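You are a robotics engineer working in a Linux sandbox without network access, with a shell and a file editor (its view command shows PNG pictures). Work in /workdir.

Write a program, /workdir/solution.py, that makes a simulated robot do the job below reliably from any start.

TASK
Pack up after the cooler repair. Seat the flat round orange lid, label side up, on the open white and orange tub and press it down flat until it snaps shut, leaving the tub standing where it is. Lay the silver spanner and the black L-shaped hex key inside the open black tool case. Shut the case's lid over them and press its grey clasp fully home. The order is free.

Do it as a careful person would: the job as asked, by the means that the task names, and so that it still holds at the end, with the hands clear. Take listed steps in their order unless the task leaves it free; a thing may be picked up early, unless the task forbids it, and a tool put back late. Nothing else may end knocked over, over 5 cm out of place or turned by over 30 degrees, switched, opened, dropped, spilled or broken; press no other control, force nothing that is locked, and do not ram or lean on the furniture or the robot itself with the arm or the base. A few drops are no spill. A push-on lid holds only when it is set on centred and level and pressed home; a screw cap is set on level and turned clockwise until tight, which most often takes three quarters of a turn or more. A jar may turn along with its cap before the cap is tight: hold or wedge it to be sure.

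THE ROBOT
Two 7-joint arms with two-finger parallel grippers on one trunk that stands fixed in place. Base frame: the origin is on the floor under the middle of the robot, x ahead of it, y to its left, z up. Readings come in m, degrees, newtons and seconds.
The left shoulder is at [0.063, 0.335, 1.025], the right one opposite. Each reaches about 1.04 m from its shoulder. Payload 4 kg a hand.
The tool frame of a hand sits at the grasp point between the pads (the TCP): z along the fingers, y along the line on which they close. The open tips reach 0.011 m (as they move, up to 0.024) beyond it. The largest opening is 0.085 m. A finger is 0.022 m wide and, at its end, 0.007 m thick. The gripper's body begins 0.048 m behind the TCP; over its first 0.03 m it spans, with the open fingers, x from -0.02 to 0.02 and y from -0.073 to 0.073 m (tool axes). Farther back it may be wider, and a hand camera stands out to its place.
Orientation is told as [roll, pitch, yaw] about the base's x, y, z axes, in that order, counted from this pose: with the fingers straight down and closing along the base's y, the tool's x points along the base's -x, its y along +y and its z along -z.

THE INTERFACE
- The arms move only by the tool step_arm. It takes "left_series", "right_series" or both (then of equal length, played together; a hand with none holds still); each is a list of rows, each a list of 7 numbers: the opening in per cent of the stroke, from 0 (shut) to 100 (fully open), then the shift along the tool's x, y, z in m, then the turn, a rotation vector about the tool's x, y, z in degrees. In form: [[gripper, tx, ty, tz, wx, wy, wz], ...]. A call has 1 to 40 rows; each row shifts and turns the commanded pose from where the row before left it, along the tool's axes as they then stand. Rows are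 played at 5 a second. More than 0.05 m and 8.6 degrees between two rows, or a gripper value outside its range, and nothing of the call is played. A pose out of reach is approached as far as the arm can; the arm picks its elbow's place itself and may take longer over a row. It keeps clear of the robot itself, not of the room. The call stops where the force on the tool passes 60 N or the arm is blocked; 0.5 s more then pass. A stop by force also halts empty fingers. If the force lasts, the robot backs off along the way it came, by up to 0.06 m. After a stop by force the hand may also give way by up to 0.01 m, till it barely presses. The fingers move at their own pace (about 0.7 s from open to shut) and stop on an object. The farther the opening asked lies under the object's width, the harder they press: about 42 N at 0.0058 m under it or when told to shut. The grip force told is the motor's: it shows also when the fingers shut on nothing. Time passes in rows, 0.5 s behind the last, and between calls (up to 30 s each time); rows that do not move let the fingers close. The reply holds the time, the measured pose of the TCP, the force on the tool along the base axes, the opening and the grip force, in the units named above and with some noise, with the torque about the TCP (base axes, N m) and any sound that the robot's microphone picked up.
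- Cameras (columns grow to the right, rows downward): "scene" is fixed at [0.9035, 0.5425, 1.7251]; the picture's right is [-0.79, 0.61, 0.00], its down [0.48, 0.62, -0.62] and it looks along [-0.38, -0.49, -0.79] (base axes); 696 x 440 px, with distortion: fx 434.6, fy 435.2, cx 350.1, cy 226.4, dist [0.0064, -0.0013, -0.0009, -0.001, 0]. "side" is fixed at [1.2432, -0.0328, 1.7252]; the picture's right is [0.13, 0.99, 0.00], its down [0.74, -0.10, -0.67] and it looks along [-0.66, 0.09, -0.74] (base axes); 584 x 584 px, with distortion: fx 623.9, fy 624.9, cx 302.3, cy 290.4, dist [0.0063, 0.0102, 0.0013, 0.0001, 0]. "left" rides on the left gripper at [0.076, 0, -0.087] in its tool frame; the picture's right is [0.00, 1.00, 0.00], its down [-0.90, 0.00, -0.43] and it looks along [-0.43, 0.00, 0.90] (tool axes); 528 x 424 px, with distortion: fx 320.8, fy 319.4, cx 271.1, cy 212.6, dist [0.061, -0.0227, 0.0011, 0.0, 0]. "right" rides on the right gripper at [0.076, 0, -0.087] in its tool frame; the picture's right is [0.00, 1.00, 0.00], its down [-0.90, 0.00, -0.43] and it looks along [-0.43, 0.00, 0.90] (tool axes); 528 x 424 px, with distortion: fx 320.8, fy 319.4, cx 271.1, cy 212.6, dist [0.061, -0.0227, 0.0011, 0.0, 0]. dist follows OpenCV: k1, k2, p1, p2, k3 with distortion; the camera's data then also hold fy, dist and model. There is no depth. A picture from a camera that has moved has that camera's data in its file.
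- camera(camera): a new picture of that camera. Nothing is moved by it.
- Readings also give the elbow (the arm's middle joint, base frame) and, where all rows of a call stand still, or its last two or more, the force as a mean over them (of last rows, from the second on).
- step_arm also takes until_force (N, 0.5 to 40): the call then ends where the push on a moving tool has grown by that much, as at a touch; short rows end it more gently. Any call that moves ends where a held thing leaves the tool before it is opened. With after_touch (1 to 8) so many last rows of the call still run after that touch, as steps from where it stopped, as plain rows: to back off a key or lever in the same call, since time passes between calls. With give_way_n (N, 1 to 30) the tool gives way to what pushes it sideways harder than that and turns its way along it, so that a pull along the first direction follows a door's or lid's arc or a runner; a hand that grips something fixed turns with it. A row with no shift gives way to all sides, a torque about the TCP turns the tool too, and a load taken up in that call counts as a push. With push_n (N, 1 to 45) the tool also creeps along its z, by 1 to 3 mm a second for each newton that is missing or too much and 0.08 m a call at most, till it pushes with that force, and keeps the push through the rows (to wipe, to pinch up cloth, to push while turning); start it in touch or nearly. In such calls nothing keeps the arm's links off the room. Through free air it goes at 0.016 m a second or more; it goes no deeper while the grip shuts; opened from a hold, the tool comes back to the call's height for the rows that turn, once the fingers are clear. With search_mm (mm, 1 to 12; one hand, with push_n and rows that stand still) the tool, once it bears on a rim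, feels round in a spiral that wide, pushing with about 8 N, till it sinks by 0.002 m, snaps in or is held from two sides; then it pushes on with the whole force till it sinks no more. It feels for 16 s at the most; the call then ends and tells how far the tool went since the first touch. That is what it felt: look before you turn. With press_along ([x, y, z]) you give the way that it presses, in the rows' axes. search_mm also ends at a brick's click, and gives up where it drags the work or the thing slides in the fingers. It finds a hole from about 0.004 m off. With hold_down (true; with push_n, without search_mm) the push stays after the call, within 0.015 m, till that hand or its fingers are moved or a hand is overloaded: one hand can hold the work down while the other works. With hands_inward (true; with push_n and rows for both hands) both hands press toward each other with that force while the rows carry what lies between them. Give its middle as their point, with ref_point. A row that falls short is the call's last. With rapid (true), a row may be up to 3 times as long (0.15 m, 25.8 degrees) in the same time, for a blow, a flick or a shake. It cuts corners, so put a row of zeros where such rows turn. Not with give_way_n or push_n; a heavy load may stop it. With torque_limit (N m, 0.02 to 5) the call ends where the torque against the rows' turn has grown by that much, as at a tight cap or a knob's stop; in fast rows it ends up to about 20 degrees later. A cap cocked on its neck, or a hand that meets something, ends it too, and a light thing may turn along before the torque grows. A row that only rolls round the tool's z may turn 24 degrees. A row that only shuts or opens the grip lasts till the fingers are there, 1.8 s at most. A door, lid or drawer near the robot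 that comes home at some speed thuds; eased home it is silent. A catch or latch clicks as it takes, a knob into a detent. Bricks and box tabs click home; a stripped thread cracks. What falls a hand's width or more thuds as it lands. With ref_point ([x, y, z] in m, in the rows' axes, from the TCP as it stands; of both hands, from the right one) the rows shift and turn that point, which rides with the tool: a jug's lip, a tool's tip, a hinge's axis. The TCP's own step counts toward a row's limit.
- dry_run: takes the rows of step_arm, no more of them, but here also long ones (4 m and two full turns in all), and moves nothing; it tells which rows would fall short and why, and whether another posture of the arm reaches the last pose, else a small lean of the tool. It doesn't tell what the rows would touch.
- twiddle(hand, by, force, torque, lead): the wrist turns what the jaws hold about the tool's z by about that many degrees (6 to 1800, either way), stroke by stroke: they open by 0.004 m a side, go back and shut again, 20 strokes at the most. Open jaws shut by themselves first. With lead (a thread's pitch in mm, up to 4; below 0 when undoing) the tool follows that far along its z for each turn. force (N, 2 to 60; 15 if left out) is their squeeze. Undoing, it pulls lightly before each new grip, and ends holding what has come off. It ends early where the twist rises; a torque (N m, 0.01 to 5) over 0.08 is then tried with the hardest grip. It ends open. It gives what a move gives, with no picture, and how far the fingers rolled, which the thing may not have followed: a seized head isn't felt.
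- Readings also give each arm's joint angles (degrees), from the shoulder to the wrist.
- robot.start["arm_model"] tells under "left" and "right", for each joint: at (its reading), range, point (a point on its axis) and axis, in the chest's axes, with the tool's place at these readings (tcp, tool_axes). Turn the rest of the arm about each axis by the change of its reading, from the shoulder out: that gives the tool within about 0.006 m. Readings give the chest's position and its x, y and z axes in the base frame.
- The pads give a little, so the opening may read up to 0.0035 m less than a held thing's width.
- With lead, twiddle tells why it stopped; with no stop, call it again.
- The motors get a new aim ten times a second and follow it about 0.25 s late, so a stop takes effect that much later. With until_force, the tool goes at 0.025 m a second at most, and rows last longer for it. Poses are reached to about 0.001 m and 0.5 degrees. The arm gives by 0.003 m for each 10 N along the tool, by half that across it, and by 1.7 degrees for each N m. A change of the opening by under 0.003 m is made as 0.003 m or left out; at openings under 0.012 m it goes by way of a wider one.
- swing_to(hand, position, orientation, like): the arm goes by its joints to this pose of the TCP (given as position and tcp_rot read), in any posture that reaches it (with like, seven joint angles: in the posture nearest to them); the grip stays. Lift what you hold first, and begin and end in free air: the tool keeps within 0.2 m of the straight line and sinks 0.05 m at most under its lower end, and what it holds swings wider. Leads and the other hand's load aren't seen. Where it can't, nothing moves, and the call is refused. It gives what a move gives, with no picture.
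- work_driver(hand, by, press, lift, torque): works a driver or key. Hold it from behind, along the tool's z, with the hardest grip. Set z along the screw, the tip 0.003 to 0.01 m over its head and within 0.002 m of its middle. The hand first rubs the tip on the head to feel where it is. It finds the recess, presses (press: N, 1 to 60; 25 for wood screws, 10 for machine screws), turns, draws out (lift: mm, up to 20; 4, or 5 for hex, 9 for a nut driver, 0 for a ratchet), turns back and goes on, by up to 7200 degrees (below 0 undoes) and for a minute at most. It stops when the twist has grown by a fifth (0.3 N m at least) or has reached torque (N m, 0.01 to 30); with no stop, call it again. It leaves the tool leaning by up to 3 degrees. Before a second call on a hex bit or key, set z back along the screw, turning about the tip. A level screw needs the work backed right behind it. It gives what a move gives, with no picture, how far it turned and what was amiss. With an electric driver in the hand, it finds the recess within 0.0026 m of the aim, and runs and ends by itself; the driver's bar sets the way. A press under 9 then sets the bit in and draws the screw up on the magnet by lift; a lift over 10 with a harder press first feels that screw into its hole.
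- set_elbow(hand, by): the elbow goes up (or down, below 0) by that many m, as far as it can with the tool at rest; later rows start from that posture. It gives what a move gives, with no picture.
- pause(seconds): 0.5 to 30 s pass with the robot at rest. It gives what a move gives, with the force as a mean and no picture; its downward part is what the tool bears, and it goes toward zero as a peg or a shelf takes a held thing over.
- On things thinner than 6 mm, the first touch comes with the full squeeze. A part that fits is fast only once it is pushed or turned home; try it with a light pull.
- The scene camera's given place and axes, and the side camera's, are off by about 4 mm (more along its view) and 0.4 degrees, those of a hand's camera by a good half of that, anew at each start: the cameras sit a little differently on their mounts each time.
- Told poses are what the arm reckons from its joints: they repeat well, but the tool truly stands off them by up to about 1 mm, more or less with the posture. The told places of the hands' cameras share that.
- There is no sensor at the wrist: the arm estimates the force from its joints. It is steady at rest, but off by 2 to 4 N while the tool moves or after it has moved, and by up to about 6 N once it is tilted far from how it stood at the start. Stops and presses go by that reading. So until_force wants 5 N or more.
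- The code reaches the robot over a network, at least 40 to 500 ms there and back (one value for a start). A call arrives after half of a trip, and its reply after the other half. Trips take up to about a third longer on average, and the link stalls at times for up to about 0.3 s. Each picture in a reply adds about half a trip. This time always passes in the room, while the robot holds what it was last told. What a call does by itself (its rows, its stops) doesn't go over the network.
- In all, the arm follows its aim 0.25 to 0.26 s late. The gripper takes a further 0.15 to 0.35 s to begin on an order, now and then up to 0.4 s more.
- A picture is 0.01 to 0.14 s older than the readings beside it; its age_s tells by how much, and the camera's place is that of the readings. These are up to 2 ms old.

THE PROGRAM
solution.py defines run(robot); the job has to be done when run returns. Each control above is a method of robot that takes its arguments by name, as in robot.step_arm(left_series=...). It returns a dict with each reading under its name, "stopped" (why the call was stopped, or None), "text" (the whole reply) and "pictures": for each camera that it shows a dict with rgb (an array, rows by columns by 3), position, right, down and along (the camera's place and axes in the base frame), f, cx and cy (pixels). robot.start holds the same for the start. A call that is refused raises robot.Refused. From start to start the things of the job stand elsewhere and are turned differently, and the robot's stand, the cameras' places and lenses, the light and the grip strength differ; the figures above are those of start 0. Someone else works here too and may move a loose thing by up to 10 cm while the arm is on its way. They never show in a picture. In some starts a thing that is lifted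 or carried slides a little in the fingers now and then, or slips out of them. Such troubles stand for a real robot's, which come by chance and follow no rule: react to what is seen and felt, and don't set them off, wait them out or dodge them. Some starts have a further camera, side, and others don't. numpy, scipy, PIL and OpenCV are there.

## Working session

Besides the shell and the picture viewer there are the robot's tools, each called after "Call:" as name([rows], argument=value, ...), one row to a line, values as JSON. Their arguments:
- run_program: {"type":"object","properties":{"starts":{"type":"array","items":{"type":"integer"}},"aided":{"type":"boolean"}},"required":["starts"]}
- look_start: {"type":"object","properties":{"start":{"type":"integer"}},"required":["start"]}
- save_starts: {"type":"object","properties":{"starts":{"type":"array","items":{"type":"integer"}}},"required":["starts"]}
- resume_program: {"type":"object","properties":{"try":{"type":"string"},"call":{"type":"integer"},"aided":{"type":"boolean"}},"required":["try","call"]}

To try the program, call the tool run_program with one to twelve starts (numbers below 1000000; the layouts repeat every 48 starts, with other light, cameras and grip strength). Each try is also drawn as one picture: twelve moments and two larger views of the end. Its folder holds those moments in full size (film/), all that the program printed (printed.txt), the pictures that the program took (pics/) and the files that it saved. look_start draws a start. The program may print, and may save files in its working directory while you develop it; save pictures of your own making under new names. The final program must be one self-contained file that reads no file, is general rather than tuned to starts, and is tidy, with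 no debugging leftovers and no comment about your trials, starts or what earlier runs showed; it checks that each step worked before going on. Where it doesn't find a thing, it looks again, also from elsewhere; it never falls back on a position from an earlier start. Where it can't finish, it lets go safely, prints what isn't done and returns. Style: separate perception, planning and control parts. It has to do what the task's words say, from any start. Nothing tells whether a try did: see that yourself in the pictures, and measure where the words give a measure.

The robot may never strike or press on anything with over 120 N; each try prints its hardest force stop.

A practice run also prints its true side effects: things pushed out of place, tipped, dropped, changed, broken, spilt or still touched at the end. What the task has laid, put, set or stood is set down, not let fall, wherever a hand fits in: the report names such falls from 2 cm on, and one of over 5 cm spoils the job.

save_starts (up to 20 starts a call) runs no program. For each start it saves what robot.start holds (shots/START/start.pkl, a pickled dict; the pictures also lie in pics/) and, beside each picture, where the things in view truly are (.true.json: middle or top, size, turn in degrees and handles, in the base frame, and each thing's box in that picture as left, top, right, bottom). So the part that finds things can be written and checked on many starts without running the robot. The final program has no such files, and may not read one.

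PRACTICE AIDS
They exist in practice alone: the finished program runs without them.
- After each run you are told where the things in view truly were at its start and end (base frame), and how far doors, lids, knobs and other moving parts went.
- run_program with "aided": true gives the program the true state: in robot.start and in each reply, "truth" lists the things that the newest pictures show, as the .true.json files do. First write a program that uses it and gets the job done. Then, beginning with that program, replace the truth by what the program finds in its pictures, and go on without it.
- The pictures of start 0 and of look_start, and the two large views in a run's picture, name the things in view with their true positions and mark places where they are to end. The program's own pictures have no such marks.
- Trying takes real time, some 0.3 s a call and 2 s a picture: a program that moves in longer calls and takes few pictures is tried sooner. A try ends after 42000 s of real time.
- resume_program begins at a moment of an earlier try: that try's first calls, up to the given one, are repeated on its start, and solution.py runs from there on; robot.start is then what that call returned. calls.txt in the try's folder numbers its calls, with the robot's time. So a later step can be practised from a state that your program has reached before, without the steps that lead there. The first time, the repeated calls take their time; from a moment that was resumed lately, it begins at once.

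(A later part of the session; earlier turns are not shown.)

```bash
cd /workdir && sed -n 1,440p src/p3*.py
```

```text
# ================================================================ planning

STROKE = 0.085      # the gripper's largest opening


def tip_reach(opening):
    """How far the finger tips stand beyond the TCP; they swing forward as they shut."""
    return np.sqrt(0.0575 ** 2 - (0.037 - (STROKE - opening) / 2) ** 2) - 0.033


FINGER_BALLS = 10   # so many of a hand's balls, the first ones, are its fingers


def hand_balls(opening):
    """Balls (x, y, z, radius in the tool's axes) that fill the hand up to the wrist."""
    tip, half = tip_reach(opening), opening / 2
    finger = [(x, half + 0.004, tip - back, 0.007) for x in (-0.005, 0.005) for back in (0.007, 0.019)]
    finger += [(0, half + 0.008, tip - 0.033, 0.013)]
    linkage = [(0, half + 0.015, tip - 0.05, 0.018), (0, 0.039 + 0.38 * half, -0.052, 0.02),
               (0, 0.046 + 0.15 * half, -0.075, 0.019), (0.056, 0.027, -0.15, 0.024)]
    middle = [(0, 0, -0.07, 0.028), (-0.04, 0, -0.1, 0.024), (0.081, 0, -0.097, 0.026),
              (0.056, 0, -0.15, 0.024), (0, 0, -0.31, 0.06)]
    middle += [(0, 0, z, 0.043) for z in (-0.11, -0.145, -0.18, -0.215, -0.255)]
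    mirror = np.array([1, -1, 1, 1])
    return np.vstack([finger, finger * mirror, linkage, linkage * mirror, middle])


def carried(balls, poses):
    """The balls in the base frame, for each of these poses of the tool."""
    places, axes = np.array([pose.p for pose in poses]), np.array([pose.R for pose in poses])
    centres = places[:, None] + np.einsum("nij,bj->nbi", axes, balls[:, :3])
    return np.concatenate([centres, np.broadcast_to(balls[:, 3:], (*centres.shape[:2], 1))], -1)


class Arm:
    """One arm's kinematics, from the model that the robot gives. Joint angles are in radians."""
    WRIST = 0.31    # from the wrist's middle to the TCP

    def __init__(self, start, hand):
        model, chest = start["arm_model"][hand], np.array(start["chest axes"]).T
        origin = np.array(start["chest position"])
        self.zero = np.radians(model["at"])
        self.low, self.high = np.radians(model["range"]).T
        self.points = np.array(model["point"]) @ chest.T + origin
        self.axes = np.array([unit(axis) for axis in model["axis"]]) @ chest.T
        self.tool = Pose(chest @ model["tcp"] + origin,
                         Rotation.from_matrix(chest @ np.array(model["tool_axes"]).T).as_matrix())
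        self.cross = np.array([np.cross(np.eye(3), axis) for axis in self.axes])
        self.shoulder = self.points[1]

    def forward(self, q):
        """The tool's pose, and a point on each joint's axis and that axis."""
        d = (q - self.zero)[:, None, None]
        turns = np.eye(3) + np.sin(d) * self.cross + (1 - np.cos(d)) * self.cross @ self.cross
        R, t = np.eye(3), np.zeros(3)
        points, axes = np.empty((7, 3)), np.empty((7, 3))
        for i in range(7):
            points[i], axes[i] = R @ self.points[i] + t, R @ self.axes[i]
            R = R @ turns[i]
            t = points[i] - R @ self.points[i]
        return Pose(R @ self.tool.p + t, R @ self.tool.R), points, axes

    def link_balls(self, q):
        """Balls that fill the forearm and the outer part of the upper arm."""
        _, points, _ = self.forward(q)
        centres = np.vstack([np.linspace(points[5], points[3], 7)[1:], np.linspace(points[3], points[1], 8)[1:5]])
        return np.column_stack([centres, np.full(len(centres), 0.055)])

    def balls(self, q, hand):
        """The hand's balls and the links', in this posture."""
        return np.vstack([carried(hand, [self.forward(q)[0]])[0], self.link_balls(q)])

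    def stretch(self, poses):
        """How far the wrist is from the shoulder, for each pose."""
        return np.linalg.norm([pose.p - self.WRIST * pose.R[:, 2] - self.shoulder for pose in poses], axis=1)

    def solve(self, goal, q, rounds=25):
        """The posture near q that reaches the pose, whatever the joints' ranges; or None."""
        for _ in range(rounds):
            pose, points, axes = self.forward(q)
            error = np.r_[goal.p - pose.p, 0.3 * Rotation.from_matrix(goal.R @ pose.R.T).as_rotvec()]
            if error @ error < 1e-7:
                return q
            J = np.vstack([np.cross(axes, pose.p - points).T, 0.3 * axes.T])
            change = J.T @ np.linalg.solve(J @ J.T + 1e-4 * np.eye(6), error)
            q = q + change * min(1, 0.5 / np.abs(change).max())
        return None

    def within(self, q, spare=0.07):
        return q is not None and (q > self.low + spare).all() and (q < self.high - spare).all()

    def follow(self, q, poses):
        """The postures that the arm runs through along these poses, or None if it cannot."""
        postures = []
        for pose in poses:
            before, q = q, self.solve(pose, q, 12)
            if not self.within(q) or np.abs(q - before).max() > 0.7:
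                return None
            postures.append(q)
        return postures

    def strain(self, q):
        """How awkward a posture is: near the joints' ends, twisted, or with a straight wrist."""
        nearness = np.minimum(q - self.low, self.high - q)
        return (2 * np.sum(np.maximum(0.4 - nearness, 0) ** 2) + 0.1 * q[2] ** 2 + 0.015 * (q[4] ** 2 + q[6] ** 2)
                + max(0.3 - abs(q[5]), 0))

    def postures(self, pose):
        """Different postures that reach the pose with the elbow up, the easiest first."""
        wrist = pose.p - self.WRIST * pose.R[:, 2] - self.shoulder
        found = []
        for twist, (roll, bend) in itertools.product((0, -0.7, 0.7), ((0, 1), (1.6, 1.2), (-1.6, 1.2), (0, -0.7))):
            q = np.array([-np.arctan2(wrist[1], wrist[0]) + twist, 0.4, twist, 1.5, roll, bend, 0.0])
            spin = self.forward(q)[0].R.T @ pose.R[:, 0]
            q[6] = np.arctan2(spin[1], spin[0])
            q = self.solve(pose, q)
            if q is not None:
                q = (q + np.pi) % (2 * np.pi) - np.pi
                if self.within(q) and all(np.abs(q - other).max() > 0.25 for other in found):
                    found.append(q)
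        return sorted(found, key=self.strain)


class Option:
    """One way to do a step: a hand, the poses it goes through, and what that costs.

    touches names the things that the fingers may touch, ignores those left out of the check.
    load holds balls for what the hand carries. begun tells that the hand is in the first pose
    already. Further details become attributes.
    """

    def __init__(self, cost, hand, poses, opening=0.0, touches=(), ignores=(), load=None, begun=False, **details):
        self.cost, self.hand, self.poses, self.opening = cost, hand, poses, opening
        self.touches, self.ignores, self.load, self.begun = touches, ignores, load, begun
        self.postures = self.route = None   # filled in by the planner; no route means a straight way
        vars(self).update(details)

    def resembles(self, other):
        mine, its = self.poses[0], other.poses[0]
        return (self.hand == other.hand and np.linalg.norm(mine.p - its.p) < 0.04
                and np.linalg.norm(turn_between(mine.R, its.R)) < 12)


def loaded_hand(opening, load):
    """A hand's balls with its load's put first, and how many of them are meant to touch things."""
    balls = hand_balls(opening)
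    return (balls, FINGER_BALLS) if load is None else (np.vstack([load, balls]), FINGER_BALLS + len(load))


class Planner:
    """Picks among options those that the arm reaches clear of everything, and finds the way there."""
    ENOUGH_ROOM = 0.025
    TRAVEL_ROOMS = (0.06, 0.02)     # the room that is wished for on the way, and the least
    LONGEST, SHORTEST = 0.726, 0.25     # from shoulder to wrist

    def __init__(self, arms, scene, postures, failed=()):
        self.arms, self.postures, self.failed, self.reserved = arms, dict(postures), failed, {}
        self.blocks = scene.blocks()
        self.blocks["pole"] = Block((-0.05, 0, 1.3), (0, 0, 0.6), radius=0.03, margin=0.015)
        self.blocks["platform"] = Block((0.05, 0, 0.7), (0.125, 0.46, 0.04), margin=0.015)
        for hand, arm in arms.items():
            self.blocks[hand + " shoulder"] = Block(arm.shoulder - 0.14 * UP, (0, 0, 0.16), radius=0.05)

    def supposing(self, hand, q):
        """A planner for the time when this arm stands in that posture."""
        later = copy.copy(self)
        later.postures = {**self.postures, hand: q}
        return later

    def with_blocks(self, changes):
        """A planner for the time when these things stand elsewhere, or are gone (None)."""
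        later = copy.copy(self)
        later.blocks = {name: block for name, block in {**self.blocks, **changes}.items() if block}
        return later

    def reserving(self, plan):
        """A planner for the other arm, which keeps out of all the room that this plan needs."""
        later, arm = copy.copy(self), self.arms[plan.hand]
        balls = loaded_hand(plan.opening, plan.load)[0]
        postures = [self.postures[plan.hand], *plan.postures[::3], plan.postures[-1]]
        later.reserved = {plan.hand: np.vstack([arm.balls(q, balls) for q in postures])}
        return later

    def other_arm(self, hand):
        other = other_hand(hand)
        if other in self.reserved:
            return self.reserved[other]
        return self.arms[other].balls(self.postures[other], hand_balls(STROKE / 2))

    def gaps(self, balls, other_arm, touching=0, touches=(), ignores=()):
        """Things by poses: the clearance of these balls (poses by balls by 4), whose first ones may touch some."""
        flat = balls.reshape(-1, 4)
        to_arm = cdist(flat[:, :3], other_arm[:, :3]) - flat[:, 3:] - other_arm[:, 3]
        gaps = [to_arm.reshape(len(balls), -1).min(1) - 0.015]
        for name, block in self.blocks.items():
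            if name not in ignores:
                mine = balls[:, touching:] if name in touches else balls
                gaps.append((block.distance(mine[..., :3]) - mine[..., 3]).min(1) - block.margin)
        return np.array(gaps)

    def room(self, balls, other_arm):
        return self.gaps(balls, other_arm).min()

    def hand_gaps(self, option, poses, other_arm):
        balls, touching = loaded_hand(option.opening, option.load)
        return self.gaps(carried(balls, poses), other_arm, touching, option.touches, option.ignores)

    def crowding(self, room):
        """What it costs to have so little room."""
        return np.where(room > 0, 1.5 * np.maximum(1 - room / self.ENOUGH_ROOM, 0) ** 2, np.inf)

    def within_reach(self, option):
        stretch = self.arms[option.hand].stretch(option.poses)
        return self.SHORTEST < stretch.min() and stretch.max() < self.LONGEST

    def ranked(self, options, others):
        """The options that are in reach and clear of everything, the cheapest first."""
        queue = sorted((option.cost, i, False, option) for i, option in enumerate(options))
        while queue:
            _, i, checked, option = heapq.heappop(queue)
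            if checked:
                yield option
            elif self.within_reach(option):
                gaps = self.hand_gaps(option, traced(option.poses), others[option.hand])
                if option.begun:    # what is too near already only must not come nearer
                    gaps += np.maximum(0.004 - gaps[:, :1], 0)
                if gaps.min() > 0:
                    stretch = self.arms[option.hand].stretch(option.poses).max()
                    option.cost += self.crowding(gaps.min()) + 15 * max(stretch - 0.7, 0)
                    option.cost += 0.6 * sum(map(option.resembles, self.failed))
                    heapq.heappush(queue, (option.cost, i, True, option))

    def plans(self, options, tries=40):
        """The options that can be done, the best first, each with its postures and route."""
        others = {hand: self.other_arm(hand) for hand in HANDS}
        ready = []
        for option in itertools.chain(itertools.islice(self.ranked(options, others), tries), [None]):
            ready.sort(key=lambda plan: plan.cost)
            while ready and (option is None or ready[0].cost < option.cost + 0.2 or len(ready) > 7):
                plan = ready.pop(0)
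                if plan.route is None or self.find_route(plan, others[plan.hand]):
                    yield plan
            if option and self.find_postures(option, others[option.hand]):
                ready.append(option)

    def best(self, options):
        return next(self.plans(options), None)

    def travelling_hand(self, option):
        """Empty hands travel open, so that their camera sees."""
        return loaded_hand(STROKE if option.load is None else option.opening, option.load)[0]

    def clear_on_the_way(self, hand, postures, balls, other_arm, wanted):
        """Whether a way keeps its distance; near its ends, no more than the ends have is asked."""
        rooms = np.array([self.room(self.arms[hand].balls(q, balls)[None], other_arm) for q in postures])
        count = np.arange(len(rooms))
        asked = np.minimum(rooms[0] + 0.003 * count, rooms[-1] + 0.003 * count[::-1]) - 0.004
        return rooms[-1] > 0 and (rooms > np.minimum(asked, wanted)).all()

    def first_postures(self, option, other_arm):
        """Postures in the option's first pose, each with whether it takes a swing to get there."""
        arm, now = self.arms[option.hand], self.postures[option.hand]
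        if option.begun:
            return [(now, False)]
        firsts = [(q, True) for q in arm.postures(option.poses[0])[:4]]
        straight = arm.follow(now, between(arm.forward(now)[0], option.poses[0], 0.03, 8))
        if straight and self.clear_on_the_way(option.hand, [now] + straight, self.travelling_hand(option),
                                              other_arm, self.TRAVEL_ROOMS[0]):
            firsts.insert(0, (straight[-1], False))
        return firsts

    def find_postures(self, option, other_arm):
        arm, now = self.arms[option.hand], self.postures[option.hand]
        way, found = traced(option.poses), []
        for first, swung in self.first_postures(option, other_arm):
            postures = arm.follow(first, way)
            if postures and self.room(np.array([arm.link_balls(q) for q in postures]), other_arm) > 0.01:
                travel = 0.25 + 0.04 * np.abs(first - now).max() if swung else 0
                found.append((max(map(arm.strain, postures)) + travel, postures, [] if swung else None))
        if found:
            strain, option.postures, option.route = min(found, key=lambda entry: entry[0])
            option.cost += strain
        return bool(found)

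    def find_route(self, option, other_arm):
        return any(self.find_roomy_route(option, other_arm, wanted) for wanted in self.TRAVEL_ROOMS)

    def find_roomy_route(self, option, other_arm, wanted):
        """Postures to swing through to the option's first one: directly, or by way of higher ones."""
        hand, arm = option.hand, self.arms[option.hand]
        start, goal = self.postures[hand], option.postures[0]
        balls = self.travelling_hand(option)

        def raised(q):
            pose = arm.forward(q)[0]
            shifts = [0.1 * UP, -0.1 * pose.R[:, 2], 0.2 * UP - 0.06 * pose.R[:, 2], (1.27 - pose.p[2]) * UP]
            ways = [arm.follow(q, between(pose, shifted(pose, shift), 0.05, 90)) for shift in shifts]
            return [way[-1] for way in ways if way]

        def drawn_in(q):
            return np.array([q[0], -0.2, 0.0, 1.3, q[4], np.clip(q[5], -1.3, 1.3), q[6]])

        nodes = [start, goal] + raised(start) + raised(goal) + [drawn_in(start), drawn_in(goal)]
        queue, done = [(0.0, [0])], set()
        while queue:
            length, path = heapq.heappop(queue)
            if path[-1] in done:
                continue
            if len(path) > 1:
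                a, b = nodes[path[-2]], nodes[path[-1]]
                steps = np.linspace(a, b, int(np.abs(b - a).max() / 0.07) + 2)
                if not self.clear_on_the_way(hand, steps, balls, other_arm, wanted):
                    continue
            done.add(path[-1])
            if path[-1] == 1:
                option.route = [q for i, j in zip(path, path[1:]) for q in self.short_swings(arm, nodes[i], nodes[j])]
                return True
            for j in set(range(len(nodes))) - done:
                heapq.heappush(queue, (length + 0.3 + np.linalg.norm(nodes[j] - nodes[path[-1]]), path + [j]))
        return False

    def short_swings(self, arm, a, b):
        """The swing from a to b, cut into pieces in each of which the tool keeps near a straight line."""
        places = np.array([arm.forward(q)[0].p for q in np.linspace(a, b, 7)])
        astray = np.linalg.norm(places - np.linspace(places[0], places[-1], 7), axis=1).max()
        if astray < 0.1 and places[:, 2].min() > min(places[0, 2], places[-1, 2]) - 0.025:
            return [b]
        return self.short_swings(arm, a, (a + b) / 2) + self.short_swings(arm, (a + b) / 2, b)


# ---------------------------------------------------------------- ways to look and to press

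CAMERA_AIM = 15     # what lies this far from the fingers' direction shows above their tips
FINGER_HALF_WIDTH, FINGER_END = 0.011, 0.007


def survey_pose(y, x=0.44):
    """High over the bench's front, with the camera looking down and ahead."""
    return Pose(np.array([x, y, 1.35]), tool_axes(leaning(43, 0), heading(0)))


def parking_options(hand):
    """Out of the other arm's way, with a view of this side of the bench."""
    ys = (0.36, 0.46, 0.58) if hand == "left" else (-0.38, -0.48, -0.6)
    return [Option(i, hand, [survey_pose(y)], STROKE) for i, y in enumerate(ys)]


def viewing_options(planner, target, hands=HANDS, avoid=()):
    """Poses from which a hand's camera has a free sight of the target, away from the eyes in avoid."""
    for hand in hands:
        outward = yaw_of(target - planner.arms[hand].shoulder)
        other_arm = planner.other_arm(hand)
        for far, tilt, swivel in itertools.product((0.4, 0.5, 0.62, 0.74), (5, 18, 32, 44, 54), (0, -35, 35, -70, 70)):
            sight = leaning(tilt, outward + swivel)
            eye = target - far * sight
            line = np.linspace(target - 0.12 * sight, eye, 10)
            if planner.room(np.column_stack([line, np.linspace(0.05, 0.02, 10)])[None], other_arm) < -0.01:
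                continue
            across = np.cross(UP, heading(outward + swivel))
            R = tool_axes(turn(across, -CAMERA_AIM) @ sight, heading(outward + swivel) + UP)
            seen_before = sum(np.linalg.norm(eye - old) < 0.15 for old in avoid)
            yield Option(tilt / 50 + abs(swivel) / 300 + far + seen_before, hand,
                         [Pose(eye - R @ CAMERA_PLACE, R)], STROKE)


def tip_on(point, R, opening=0.0):
    """The pose in which the lowest part of the finger tips is on the point."""
    half = np.array([FINGER_HALF_WIDTH, opening / 2 + FINGER_END])
    lowest = -half * np.clip(R[2, :2] / 0.15, -1, 1)
    tips = point - R[:, :2] @ lowest
    tips[2] = point[2] + np.abs(R[2, :2]) @ half
    return Pose(tips - tip_reach(opening) * R[:, 2], R)


def backed_off(pose, far):
    return shifted(pose, -far * pose.R[:, 2])


def fingertip_axes(planner, hand, point, leans, swivels):
    """(cost, axes) for shut fingers that come down on a point: upright and unturned costs least."""
    outward = yaw_of(point - planner.arms[hand].shoulder)
    for lean in leans:
        for swivel, spin in itertools.product(swivels if lean else (0,), (0, -60, 60, -110, 110)):
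            R = tool_axes(leaning(lean, outward + swivel), heading(outward + swivel)) @ yawed(spin)
            yield lean / 50 + abs(swivel) / 400 + abs(spin) / 300, R


def stroke_options(planner, points, touches, hands=HANDS):
    """Shut finger tips come down on the first point and go on through the others."""
    for hand in hands:
        for cost, R in fingertip_axes(planner, hand, points[0], (0, 12, 22, 31, 38), (0, -30, 30)):
            poses = [tip_on(point, R) for point in points]
            yield Option(cost, hand, [backed_off(poses[0], 0.12), *poses, shifted(poses[-1], 0.03 * UP),
                                      backed_off(poses[-1], 0.1)], touches=touches)


# ---------------------------------------------------------------- ways to stow a tool

CARRY_HEIGHT = 0.048    # just over the case's wall: a tool that slips does not fall far
OVER_LID = 0.265


def tool_opening(kind):
    return kind.grip_width + 0.019


def tool_grip_pose(tool, lean, side, off_middle):
    R = tool_axes(leaning(lean, tool.yaw), side * tool.axes[:, 0])
    return tip_on(tool.at(off_middle, 0, tool.level), R, tool.kind.grip_width)


def lifted_tool(tool, grip):
    return shifted(grip, (CARRY_HEIGHT - tool.level) * UP)


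def tool_grip_options(tool, case):
    """A flat tool is held by the whole ends of upright fingers, or by their corners: not in between.

    At the case, it is held off its middle if that keeps the fingers clear of the walls.
    """
    opening, at_case = tool_opening(tool.kind), case.tray().distance(tool.origin) < 0.03
    (start, _), (end, _), _ = tool.kind.bars[0]
    places = [x for x in (0, -0.014, 0.014, -0.028, 0.028, -0.042, 0.042)
              if start + 0.01 < x < end - 0.015 and case.level_at(tool.at(x, 0, 0)) == tool.level]
    for off_middle, lean, side in itertools.product(places if at_case else [0], (0, -22, 22, -28, 28, -35, 35), (1, -1)):
        grip = tool_grip_pose(tool, lean, side, off_middle)
        fingers = carried(hand_balls(opening)[:FINGER_BALLS], [grip])[0]
        room = min((wall.distance(fingers[:, :3]) - fingers[:, 3]).min() for wall in case.walls())
        for hand in HANDS if room > 0.002 else ():
            yield Option(abs(lean) / 40 + 15 * abs(off_middle) + 80 * max(0.008 - room, 0), hand,
                         [backed_off(grip, 0.11), grip, lifted_tool(tool, grip)], opening,
                         ("bench", "case") if at_case else ("bench",), lean=lean, side=side, off_middle=off_middle)


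def tool_load(tool, grip):
    """Balls for the held tool, in the hand's axes."""
    centres = (tool.outline() + UP * (tool.level + 0.003) - grip.p) @ grip.R
    return np.column_stack([centres, np.full(len(centres), 0.011)])
```

```bash
cd /workdir && sed -n 440,870p src/p3*.py
```

```text
def carrying_ways(case, a, b):
    """Corner points of ways between two poses: straight, or else round an end of the case's lid, or over it."""
    def rises(R):
        """Straight up, or back along the fingers."""
        return [(OVER_LID - CARRY_HEIGHT) * way / way[2] for way in (UP, R[:, 2])]

    yield [a.p, b.p]
    if case.lid().distance(np.linspace(a.p, b.p, 12)).min() < 0.15:
        hinge, height = Case.HINGE[0], a.p[2] - BENCH
        faces = [np.sign((pose.p - case.origin) @ case.axes[:, 0] - hinge) for pose in (a, b)]
        for side, gap in itertools.product((1, -1), (0.06, 0.09, 0.125)):
            corners = [case.at(hinge + 0.6 * gap * face, side * (Case.HALF[1] + gap), height) for face in faces]
            yield [a.p, *corners, b.p]
        starts = [a.p] + [case.at(hinge - 0.12, y, height) for y in (-0.06, 0.06)]
        for start, up, down in itertools.product(starts, rises(a.R), rises(b.R)):
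            yield [a.p, start, start + up, b.p + down, b.p]


def fall_risk(bench, corners):
    """What a slip on this way would cost: a thing that falls far may bounce off the bench."""
    points = np.linspace(corners[:-1], corners[1:], 8)
    heights = points[..., 2] - BENCH
    near_edge = np.clip(1 - bench.depth(points) / (0.04 + 0.5 * heights), 0, 1.5)
    return (0.5 + 5 * heights + 30 * near_edge ** 2).mean(0) @ np.linalg.norm(np.diff(corners, axis=0), axis=1)


def turning_along(corners, R, angle):
    """Poses at these points that turn evenly about the vertical, from R on by the angle."""
    lengths = np.cumsum(np.linalg.norm(np.diff(corners, axis=0, prepend=corners[:1]), axis=1) + 1e-6)
    return [Pose(p, yawed(angle * length / lengths[-1]) @ R) for p, length in zip(corners, lengths)]


def tool_place_options(planner, scene, hand, tool, grip, places, level, costs_of):
    """Ways to carry the lifted tool to one of the places, whose level is given, and to lay it flat there."""
    arm, other_arm = planner.arms[hand], planner.other_arm(hand)
    now = arm.forward(planner.postures[hand])[0]
    lifted = shifted(now, (lifted_tool(tool, grip).p[2] - now.p[2]) * UP)
    drawn_in = shifted(lifted, 0.07 * heading(yaw_of(arm.shoulder - now.p)))
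    holding = dict(opening=tool_opening(tool.kind), touches=("bench", "case", "case handle", "clasp"),
                   load=tool_load(tool, grip), begun=True)
    for spin in range(0, 360, 15):
        R = yawed(spin) @ grip.R
        angle = wrapped(yaw_of(R[:, 1]) - yaw_of(now.R[:, 1]))
        poses = [Pose(p, R) for p in places + yawed(spin) @ (grip.p - tool.origin) + (level - tool.level) * UP]
        stretch = arm.stretch(poses)
        outlines = places[:, None] + (tool.outline() - tool.origin) @ yawed(spin).T
        costs = costs_of(outlines, tool.yaw + spin) + 15 * np.maximum(stretch - 0.68, 0) + abs(angle) / 400
        likely = [i for i in np.argsort(costs) if np.isfinite(costs[i]) and stretch[i] < planner.LONGEST - 0.01][:60]
        if not likely:
            continue
        rooms = planner.hand_gaps(Option(0, hand, [], **holding), [poses[i] for i in likely], other_arm).min(0)
        for cost, i in sorted(zip(costs[likely] + planner.crowding(rooms), likely))[:min(2, sum(rooms > 0))]:
            over = shifted(poses[i], (CARRY_HEIGHT - level) * UP)
            for start in (lifted, drawn_in):
                for corners in carrying_ways(scene.case, start, over):
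                    way = [now, *turning_along(np.array(corners), yawed(-angle) @ R, angle)]
                    yield Option(costs[i] + fall_risk(scene.bench, np.array([now.p, *corners])), hand,
                                 [*way, poses[i], over, backed_off(over, 0.08)], laid=tool.put(places[i], spin),
                                 **holding)


def room_between(outlines, tools):
    """How far each outline is from the nearest of these tools."""
    taken = np.vstack([tool.outline() for tool in tools] + [np.zeros(3)])
    return np.linalg.norm(outlines[:, :, None] - taken, axis=-1).min((1, 2))


def room_on_bench(outlines, scene, kind):
    """How far each outline of this kind of tool is from the bench's edge and from all that is on the bench."""
    rooms = [block.distance(outlines).min(1) for block in scene.standing() + scene.clutter]
    others = [other for other in scene.tools.values() if other.kind is not kind]
    return np.min([*rooms, room_between(outlines, others), scene.bench.depth(outlines).min(1)], axis=0)


def stowing_options(planner, scene, hand, tool, grip):
    """Places on the case's floor, clear of its walls and of the tool that lies there."""
    case, stowed = scene.case, scene.stowed.values()
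    spots = np.array(list(itertools.product(np.linspace(-0.06, 0.06, 9), np.linspace(-0.09, 0.09, 13), [0])))
    places = case.at(spots)

    def costs_of(outlines, _):
        to_walls, to_tools = case.room_inside(outlines), room_between(outlines, stowed)
        costs = (30 * np.maximum(0.04 - to_walls, 0) + 20 * np.maximum(0.055 - to_tools, 0) + 2 * (to_tools < 0.032)
                 + 6 * np.maximum(0.02 - spots[:, 0], 0) + 4 * np.maximum(0.16 - scene.bench.depth(places), 0)
                 + (0 if stowed else 4 * np.maximum(0.045 - np.abs(spots[:, 1]), 0)))
        return np.where(to_walls < 0.018, np.inf, costs)

    return tool_place_options(planner, scene, hand, tool, grip, places, Case.FLOOR, costs_of)


def relay_options(planner, scene, hand, tool, grip):
    """Free places on the bench from which the hand nearer to the case can take the tool."""
    shoulder = min((arm.shoulder for arm in planner.arms.values()), key=lambda p: level_gap(p, scene.case.origin))
    places = work_area(0.0, 0.03).reshape(-1, 3)
    places = places[np.linalg.norm((places - shoulder)[:, :2], axis=1) < 0.66]
    away = (places - shoulder)[:, :2]

    def costs_of(outlines, yaw):
        room = room_on_bench(outlines, scene, tool.kind)
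        costs = (20 * np.maximum(0.06 - room, 0) + 5 * np.maximum(np.linalg.norm(away, axis=1) - 0.52, 0)
                 + np.abs(wrapped(yaw - yaw_of(away.T), 180)) / 90)
        return np.where(room < 0.03, np.inf, costs)

    return tool_place_options(planner, scene, hand, tool, grip, places, 0.0, costs_of)


def plan_tool_transfer(planner, scene, tool, placing):
    """A grip on the tool with which it can also be laid down in one of placing's ways."""
    def places(option, planner):
        return placing(planner, scene, option.hand, tool, option.poses[1])

    def reaches_places(option):
        return planner.within_reach(option) and next(places(option, planner), None) is not None

    found = []
    for grip in itertools.islice(planner.plans(filter(reaches_places, tool_grip_options(tool, scene.case))), 16):
        if found and (grip.cost + 0.9 > min(found)[0] or len(found) > 3 and min(found)[0] < 4):
            break
        later = planner.supposing(grip.hand, grip.postures[-1])
        place = later.best(places(grip, later))
        if place:
            found.append((grip.cost + place.cost, len(found), grip))
    return min(found)[2] if found else None


RAKE_OPENING = 0.04


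def raking_options(planner, scene, tool):
    """The open finger tips come down behind the tool and draw it sideways toward the arm."""
    for hand, far, lean in itertools.product(HANDS, (0.09, 0.06, 0.035), (20, 30, 40, 48)):
        outward = tool.axes[:, 1] * np.sign(tool.axes[:, 1] @ (tool.origin - planner.arms[hand].shoulder))
        if room_on_bench(tool.outline()[None] - far * outward, scene, tool.kind) > 0.025:
            R = tool_axes(leaning(lean, yaw_of(outward)), outward)
            behind = tool.kind.grip_width / 2 + 0.012
            down, drawn = (tip_on(tool.origin + x * outward + 0.001 * UP, R, RAKE_OPENING) for x in (behind, -far))
            above = shifted(down, 0.02 * UP)
            off = shifted(drawn, 0.012 * outward + 0.015 * UP)
            yield Option(lean / 50 + 15 * (0.09 - far), hand,
                         [backed_off(above, 0.1), above, down, drawn, off, backed_off(off, 0.1)],
                         RAKE_OPENING, ("bench",))


def sweeping_options(planner, scene, tool):
    """A finger tip passes just over the case's wall, and pushes the tool's upper end sideways."""
    case, outline = scene.case, tool.outline()
    if not scene.may_lean(tool):
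        return
    borne = max(outline[case.is_over_wall(outline, 0.002)], key=lambda point: level_gap(point, tool.origin))
    borne = on_bench(*(0.9 * borne + 0.1 * tool.origin)[:2], Case.WALL + 0.0025)
    inward = tool.axes[:, 1] * np.sign(tool.axes[:, 1] @ (case.origin - borne))
    for extra, way in ((0, inward), (1, -inward)):
        for option in stroke_options(planner, [borne - 0.03 * way, borne + 0.05 * way], ("case",)):
            option.cost += extra
            yield option


def freeing_options(planner, scene, tool):
    """A finger tip bears on the tool near one end, and draws it to where it has room and is in reach."""
    def room(outlines):
        return room_on_bench(outlines, scene, tool.kind)

    shifts = np.vstack([far * heading(np.arange(0, 360, 20)) for far in np.arange(0.03, 0.18, 0.02)])
    start, *rooms = (room(tool.outline() + part * shifts[:, None]) for part in (0, 0.33, 0.66, 1))
    reach = np.min([np.linalg.norm((tool.origin + shifts - arm.shoulder)[:, :2], axis=1)
                    for arm in planner.arms.values()], axis=0)
    costs = 40 * np.maximum(0.045 - rooms[-1], 0) + 4 * np.linalg.norm(shifts, axis=1) + 10 * np.maximum(reach - 0.6, 0)
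    costs[(rooms[-1] < 0.012) | (np.min(rooms, axis=0) < np.minimum(start, 0.015) - 0.002)] = np.inf
    for point, i in itertools.product(tool.near_ends(), np.argsort(costs)[:min(5, np.isfinite(costs).sum())]):
        for option in stroke_options(planner, [point, point + shifts[i]], ("bench",)):
            option.cost += costs[i] + 30 * max(0.04 - room(point[None, None])[0], 0)
            yield option


# ---------------------------------------------------------------- ways to shut the case

STRADDLE_OPENING = 0.046


def straddle_poses(case, side, z, radius, flip):
    """The open fingers take the lid's side edge between them, lower it and draw out from under it."""
    outward = side * case.axes[:, 1]
    nearly_shut = np.degrees((0.003 + 0.014 / np.hypot(z[0], z[1])) / radius)
    openings = np.linspace(np.mean(Case.STAYS_OPEN), nearly_shut, 11)
    poses = []
    for opening, play, depth in zip(openings, [0.017, 0.008] + [0] * 9, [0.028] + [0.02] * 10):
        along, _, over = case.lid_axes(opening).T
        edge = case.at(Case.HINGE) + radius * along + Case.HALF[1] * outward - 0.002 * over
        y = unit(np.cross(z, along))
        y *= np.sign(y @ over)
        tcp = edge + (STRADDLE_OPENING / 2 - play) * y + (depth - tip_reach(STRADDLE_OPENING)) * z
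        poses.append(Pose(tcp, np.column_stack([np.cross(flip * y, z), flip * y, z])))
    sliding_off = shifted(poses[-1], 0.026 * outward)
    return [backed_off(poses[0], 0.09), *poses, sliding_off, backed_off(sliding_off, 0.08)], openings


def lowering_options(case):
    body = hand_balls(STRADDLE_OPENING)[FINGER_BALLS:]
    for side, lean, swivel, radius, flip in itertools.product(
            (1, -1), (42, 52, 62), (0, -18, 18, -35, 35), (0.17, 0.13, 0.1), (1, -1)):
        z = leaning(lean, case.yaw - side * 90 + swivel)
        poses, openings = straddle_poses(case, side, z, radius, flip)
        balls = carried(body, poses[1:-2])
        room = min((case.lid(opening).distance(b[:, :3]) - b[:, 3]).min() for opening, b in zip(openings, balls))
        if room > 0.004:
            for hand in HANDS:
                yield Option(abs(lean - 55) / 40 + (swivel / 40) ** 2 + 8 * (0.17 - radius), hand, poses,
                             STRADDLE_OPENING, ("case", "case handle"), Case.LIDS)


PINCH_OPENING = 0.043


def clasp_pose(case, R, out, up):
    """The pose in which the finger tips' edge toward the case is this far out and up from the clasp's pivot."""
    ahead = case.axes[:, 0]
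    side = np.sign(R[:, 0] @ ahead) * FINGER_HALF_WIDTH * R[:, 0]
    return Pose(case.at(Case.CLASP) + out * ahead + up * UP + side - tip_reach(0.02) * R[:, 2], R)


def clasp_axes(case, lean, side):
    return tool_axes(leaning(lean, case.yaw), side * case.axes[:, 0])


def clasp_lift(case, lean, side):
    """The fingers come down beside the open flap, pinch it, and raise it along its arc."""
    R, slope = clasp_axes(case, lean, side), np.tan(np.radians(max(lean, 0)))
    out = max(0.0195 + 0.007 * slope, 0.007 + 0.03 * slope)
    up = 2 * FINGER_HALF_WIDTH * sin(max(-lean, 0)) - 0.008     # the tips' lower edge just clears the bench
    arc = [clasp_pose(case, R, out - 0.025 * (1 - cos(t)), up + 0.025 * sin(t)) for t in range(0, 51, 10)]
    return [shifted(arc[0], 0.035 * UP), *arc]


def clasp_push(case, lean, side):
    """Where the shut fingers stand before the raised flap, too low to ride over it."""
    return clasp_pose(case, clasp_axes(case, lean, side), 0.04, 0.013)


def clasp_options(case):
    for hand, lean, side in itertools.product(HANDS, (0, -12, -24, 10, 18, 24, 29), (1, -1)):
        lift, push = clasp_lift(case, lean, side), clasp_push(case, lean, side)
        hover = backed_off(lift[1], 0.1)
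        poses = [hover, *lift, shifted(push, 0.006 * case.axes[:, 0]), shifted(push, -0.024 * case.axes[:, 0])]
        slant = abs(lean - side * 21)   # of the camera's sight of the flap
        cost = (max(lean, 0) / 22) ** 2 + abs(lean) / 60 + 0.4 * (lean < 0) + (slant / 60) ** 2
        yield Option(cost, hand, poses, PINCH_OPENING, ("bench", "clasp"), ("case", *Case.LIDS), lean=lean, side=side)


def holding_poses(case, back, R):
    touch = tip_on(case.at(-back, 0, Case.TOP), R)
    return [backed_off(touch, 0.1), shifted(touch, 0.015 * UP), touch]


def holding_options(planner, hand, case):
    """The other hand's finger tips hold the shut lid down, in line with the clasp."""
    for back in (0.01, 0.04, 0.06):
        point = case.at(-back, 0, Case.TOP)
        for cost, R in fingertip_axes(planner, hand, point, (0, 20, 33, 45, 54), (0, -30, 30, -60, 60)):
            yield Option(0.6 * cost + 5 * back, hand, holding_poses(case, back, R),
                         touches=("case", *Case.LIDS), back=back)


def plan_clasping(planner, case):
    """A way for one hand at the clasp that leaves the other room to hold the case."""
    found = []
    for pinch in itertools.islice(planner.plans(clasp_options(case)), 5):
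        if found and pinch.cost + 0.8 > min(found)[0]:
            break
        hold = plan_holding(planner, pinch, case)
        if hold:
            found.append((pinch.cost + hold.cost, len(found), pinch))
    return min(found)[2] if found else None


def plan_holding(planner, pinch, case):
    later = planner.supposing(pinch.hand, pinch.postures[0]).reserving(pinch)
    return later.best(holding_options(planner, other_hand(pinch.hand), case))


DRAG_OPENING = 0.06


def case_drag_options(planner, case, shift):
    """Both finger tips, wide apart, bear on the shut case and slide it without turning it."""
    top = case.at(0, 0, Case.TOP)
    for hand, lean, swivel in itertools.product(HANDS, (0, 20, 32, 42, 50), (0, -30, 30)):
        outward = yaw_of(top - planner.arms[hand].shoulder) + swivel
        down = tip_on(top, tool_axes(leaning(lean, outward), heading(outward)), DRAG_OPENING)
        there = shifted(down, shift)
        yield Option(lean / 50 + abs(swivel) / 200, hand,
                     [backed_off(down, 0.11), shifted(down, 0.015 * UP), down, there, shifted(there, 0.03 * UP),
                      backed_off(there, 0.11)], DRAG_OPENING, ("case", *Case.LIDS))


def plan_case_shift(planner, scene):
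    """The least shift of the case that brings its clasp within easy reach; None if there is none."""
    case, others = scene.case, scene.standing(but=("case", "clasp")) + scene.clutter
    inward = yaw_of(on_bench(0.2, 0) - case.origin)

    def room(shift):
        points = case.at(np.mgrid[-0.1:0.135:0.029, -0.165:0.135:0.029, :1].reshape(3, -1).T) + shift
        return min(*(block.distance(points).min() for block in others), scene.bench.depth(points).min() + 0.03)

    found, least_room = [], min(0.015, room(np.zeros(3)) - 0.002)
    for far, swivel in [(0, 0), *itertools.product((0.04, 0.08, 0.12, 0.16), (0, -40, 40))]:
        shift = far * heading(inward + swivel)
        if found and min(found)[0] < 2.6 + 6 * far:
            break
        if min(room(part * shift) for part in (0.33, 0.66, 1)) > least_room:
            there = case.put(*(case.origin + shift)[:2], case.yaw)
            pinch = plan_clasping(planner.with_blocks(there.blocks()), there)
            if pinch:
                found.append((pinch.cost + 6 * far + (far > 0), tuple(shift)))
    return np.array(min(found)[1]) if found else None


# ---------------------------------------------------------------- ways to put the lid on the tub

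OVER_EDGE = 0.028   # the lid's middle stays this far inside the bench's edge
LID_BITE, LID_OPENING = 0.012, 0.038


def lid_grip_pose(bench, lid, yaw, roll):
    """Level fingers, one over the other, on the rim that juts over the bench's edge."""
    z = heading(bench.yaw + yaw)
    tips = lid - (LID_RADIUS - LID_BITE) * heading(bench.yaw + np.clip(yaw, -27, 27))
    tips[2] = BENCH + 0.0058
    return Pose(tips - tip_reach(LID_HEIGHT) * z, np.column_stack([np.cross(roll * UP, z), roll * UP, z]))


def rolling_over(pose):
    """The hand turns half round its fingers, with its camera going over the top."""
    return [Pose(pose.p, pose.R @ yawed(angle * np.sign(pose.R[2, 1]))) for angle in (90, 180)]


def lid_grip_options(bench, lid, upturned):
    inward = bench.axes[:, 0]
    for hand, yaw, roll in itertools.product(HANDS, (0, *range(15, 76, 10), *range(-15, -76, -10)), (1, -1)):
        grip = lid_grip_pose(bench, lid, yaw, roll)
        lifted = [shifted(grip, up * UP + far * inward) for up, far in ((0.024, 0), (0.06, 0.02), (0.095, 0.05))]
        if upturned:
            lifted += rolling_over(lifted[-1])
        yield Option((max(abs(yaw) - 35, 0) / 25) ** 2, hand, [backed_off(grip, 0.05), grip, *lifted],
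                     LID_OPENING, ("bench",), ("lid",))


def label_in_hand(lid, upturned, grip):
    """The middle of the lid's label in the axes of the hand that grips it."""
    return np.array([*(lid - grip.p)[:2], LID_HEIGHT / 2 * (-1 if upturned else 1)]) @ grip.R


def lid_load(in_hand):
    """Balls for the lid, whose label's middle is at in_hand in the tool's axes."""
    angles = np.arange(0, 360, 30)
    centres = in_hand * (1, 0, 1) + 0.051 * np.column_stack([cos(angles), 0 * angles, sin(angles)])
    return np.column_stack([centres, np.full(len(centres), 0.009)])


def lid_place_poses(tub, in_hand, R):
    """The lid is laid on the rim as near the middle as the lower finger lets it, then pushed on."""
    z, tip = R[:, 2], tip_reach(LID_HEIGHT)
    aside = np.clip(abs(in_hand[0]) - FINGER_HALF_WIDTH, 0, TUB_RADIUS)
    short = np.sqrt((TUB_RADIUS + 0.005) ** 2 - aside ** 2) - (in_hand[2] - tip)
    laid = Pose(tub - short * z - R @ (in_hand * (1, 0, 1)) + (LID_HEIGHT / 2 + 0.0007) * UP, R)
    pushed = Pose(tub - (LID_RADIUS - 0.002 + tip_reach(0)) * z + 0.003 * UP, R)
    before = shifted(pushed, -(short + 0.018) * z - 0.006 * UP)     # the tipped lid's near edge rises as it goes
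    above = shifted(laid, 0.025 * UP)
    return [shifted(above, 0.045 * UP - 0.125 * z), above, laid, backed_off(laid, 0.035), before, pushed,
            shifted(before, 0.04 * UP - 0.05 * z)]


def lid_place_options(hand, tub, in_hand, R):
    for spin in range(-180, 180, 12):
        yield Option(abs(spin) / 200, hand, lid_place_poses(tub, in_hand, yawed(spin) @ R), LID_OPENING,
                     ("tub",), load=lid_load(in_hand))


def plan_watching(planner, placing, tub, avoid=()):
    """A place for the other hand's camera that sees the tub and the lid that is brought to it."""
    watcher = other_hand(placing.hand)
    options = viewing_options(planner.supposing(placing.hand, placing.postures[0]), tub, [watcher], avoid)
    return planner.reserving(placing).best(options)


def plan_lid_grip(planner, scene, lid):
    """A grip on the lid, as it juts over the edge at this place, from which it can be taken to the tub."""
    found = []
    for grip in itertools.islice(planner.plans(lid_grip_options(scene.bench, lid, scene.lid_upturned)), 6):
        if found and grip.cost + 0.5 > min(found)[0]:
            break
        later = planner.supposing(grip.hand, grip.postures[-1]).with_blocks({"lid": None})
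        in_hand = label_in_hand(lid, scene.lid_upturned, grip.poses[1])
        place = later.best(lid_place_options(grip.hand, scene.tub, in_hand, grip.poses[-1].R))
        if place:
            found.append((grip.cost + place.cost + (place.route is not None), len(found), grip))
    if not found:
        return None
    total, _, grip = min(found)
    grip.cost = total
    return grip


def plan_lid_slide(planner, scene):
    """The place on the bench's edge to which the lid can be slid, and from which it can be taken."""
    bench, lid = scene.bench, scene.lid
    in_the_way = scene.standing(but=("lid",)) + scene.clutter
    nearest = lid - (bench.depth(lid) - OVER_EDGE) * bench.axes[:, 0]
    found = []
    for aside in (0, 0.04, -0.04, 0.08, -0.08, 0.13, -0.13, 0.18, -0.18):
        goal = nearest + aside * bench.axes[:, 1]
        if found and min(found)[0] < 1.6 + 4 * abs(aside):
            break
        rooms = np.min([block.distance(np.linspace(lid, goal, 12)) for block in in_the_way], axis=0)
        if bench.holds(goal + 0.07 * bench.axes[:, 1]) and rooms.min() > min(LID_RADIUS + 0.004, rooms[0] - 0.002):
            grip = plan_lid_grip(planner, scene, goal)
            if grip:
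                found.append((grip.cost + 4 * abs(aside), tuple(goal)))
    return np.array(min(found)[1]) if found else None
```

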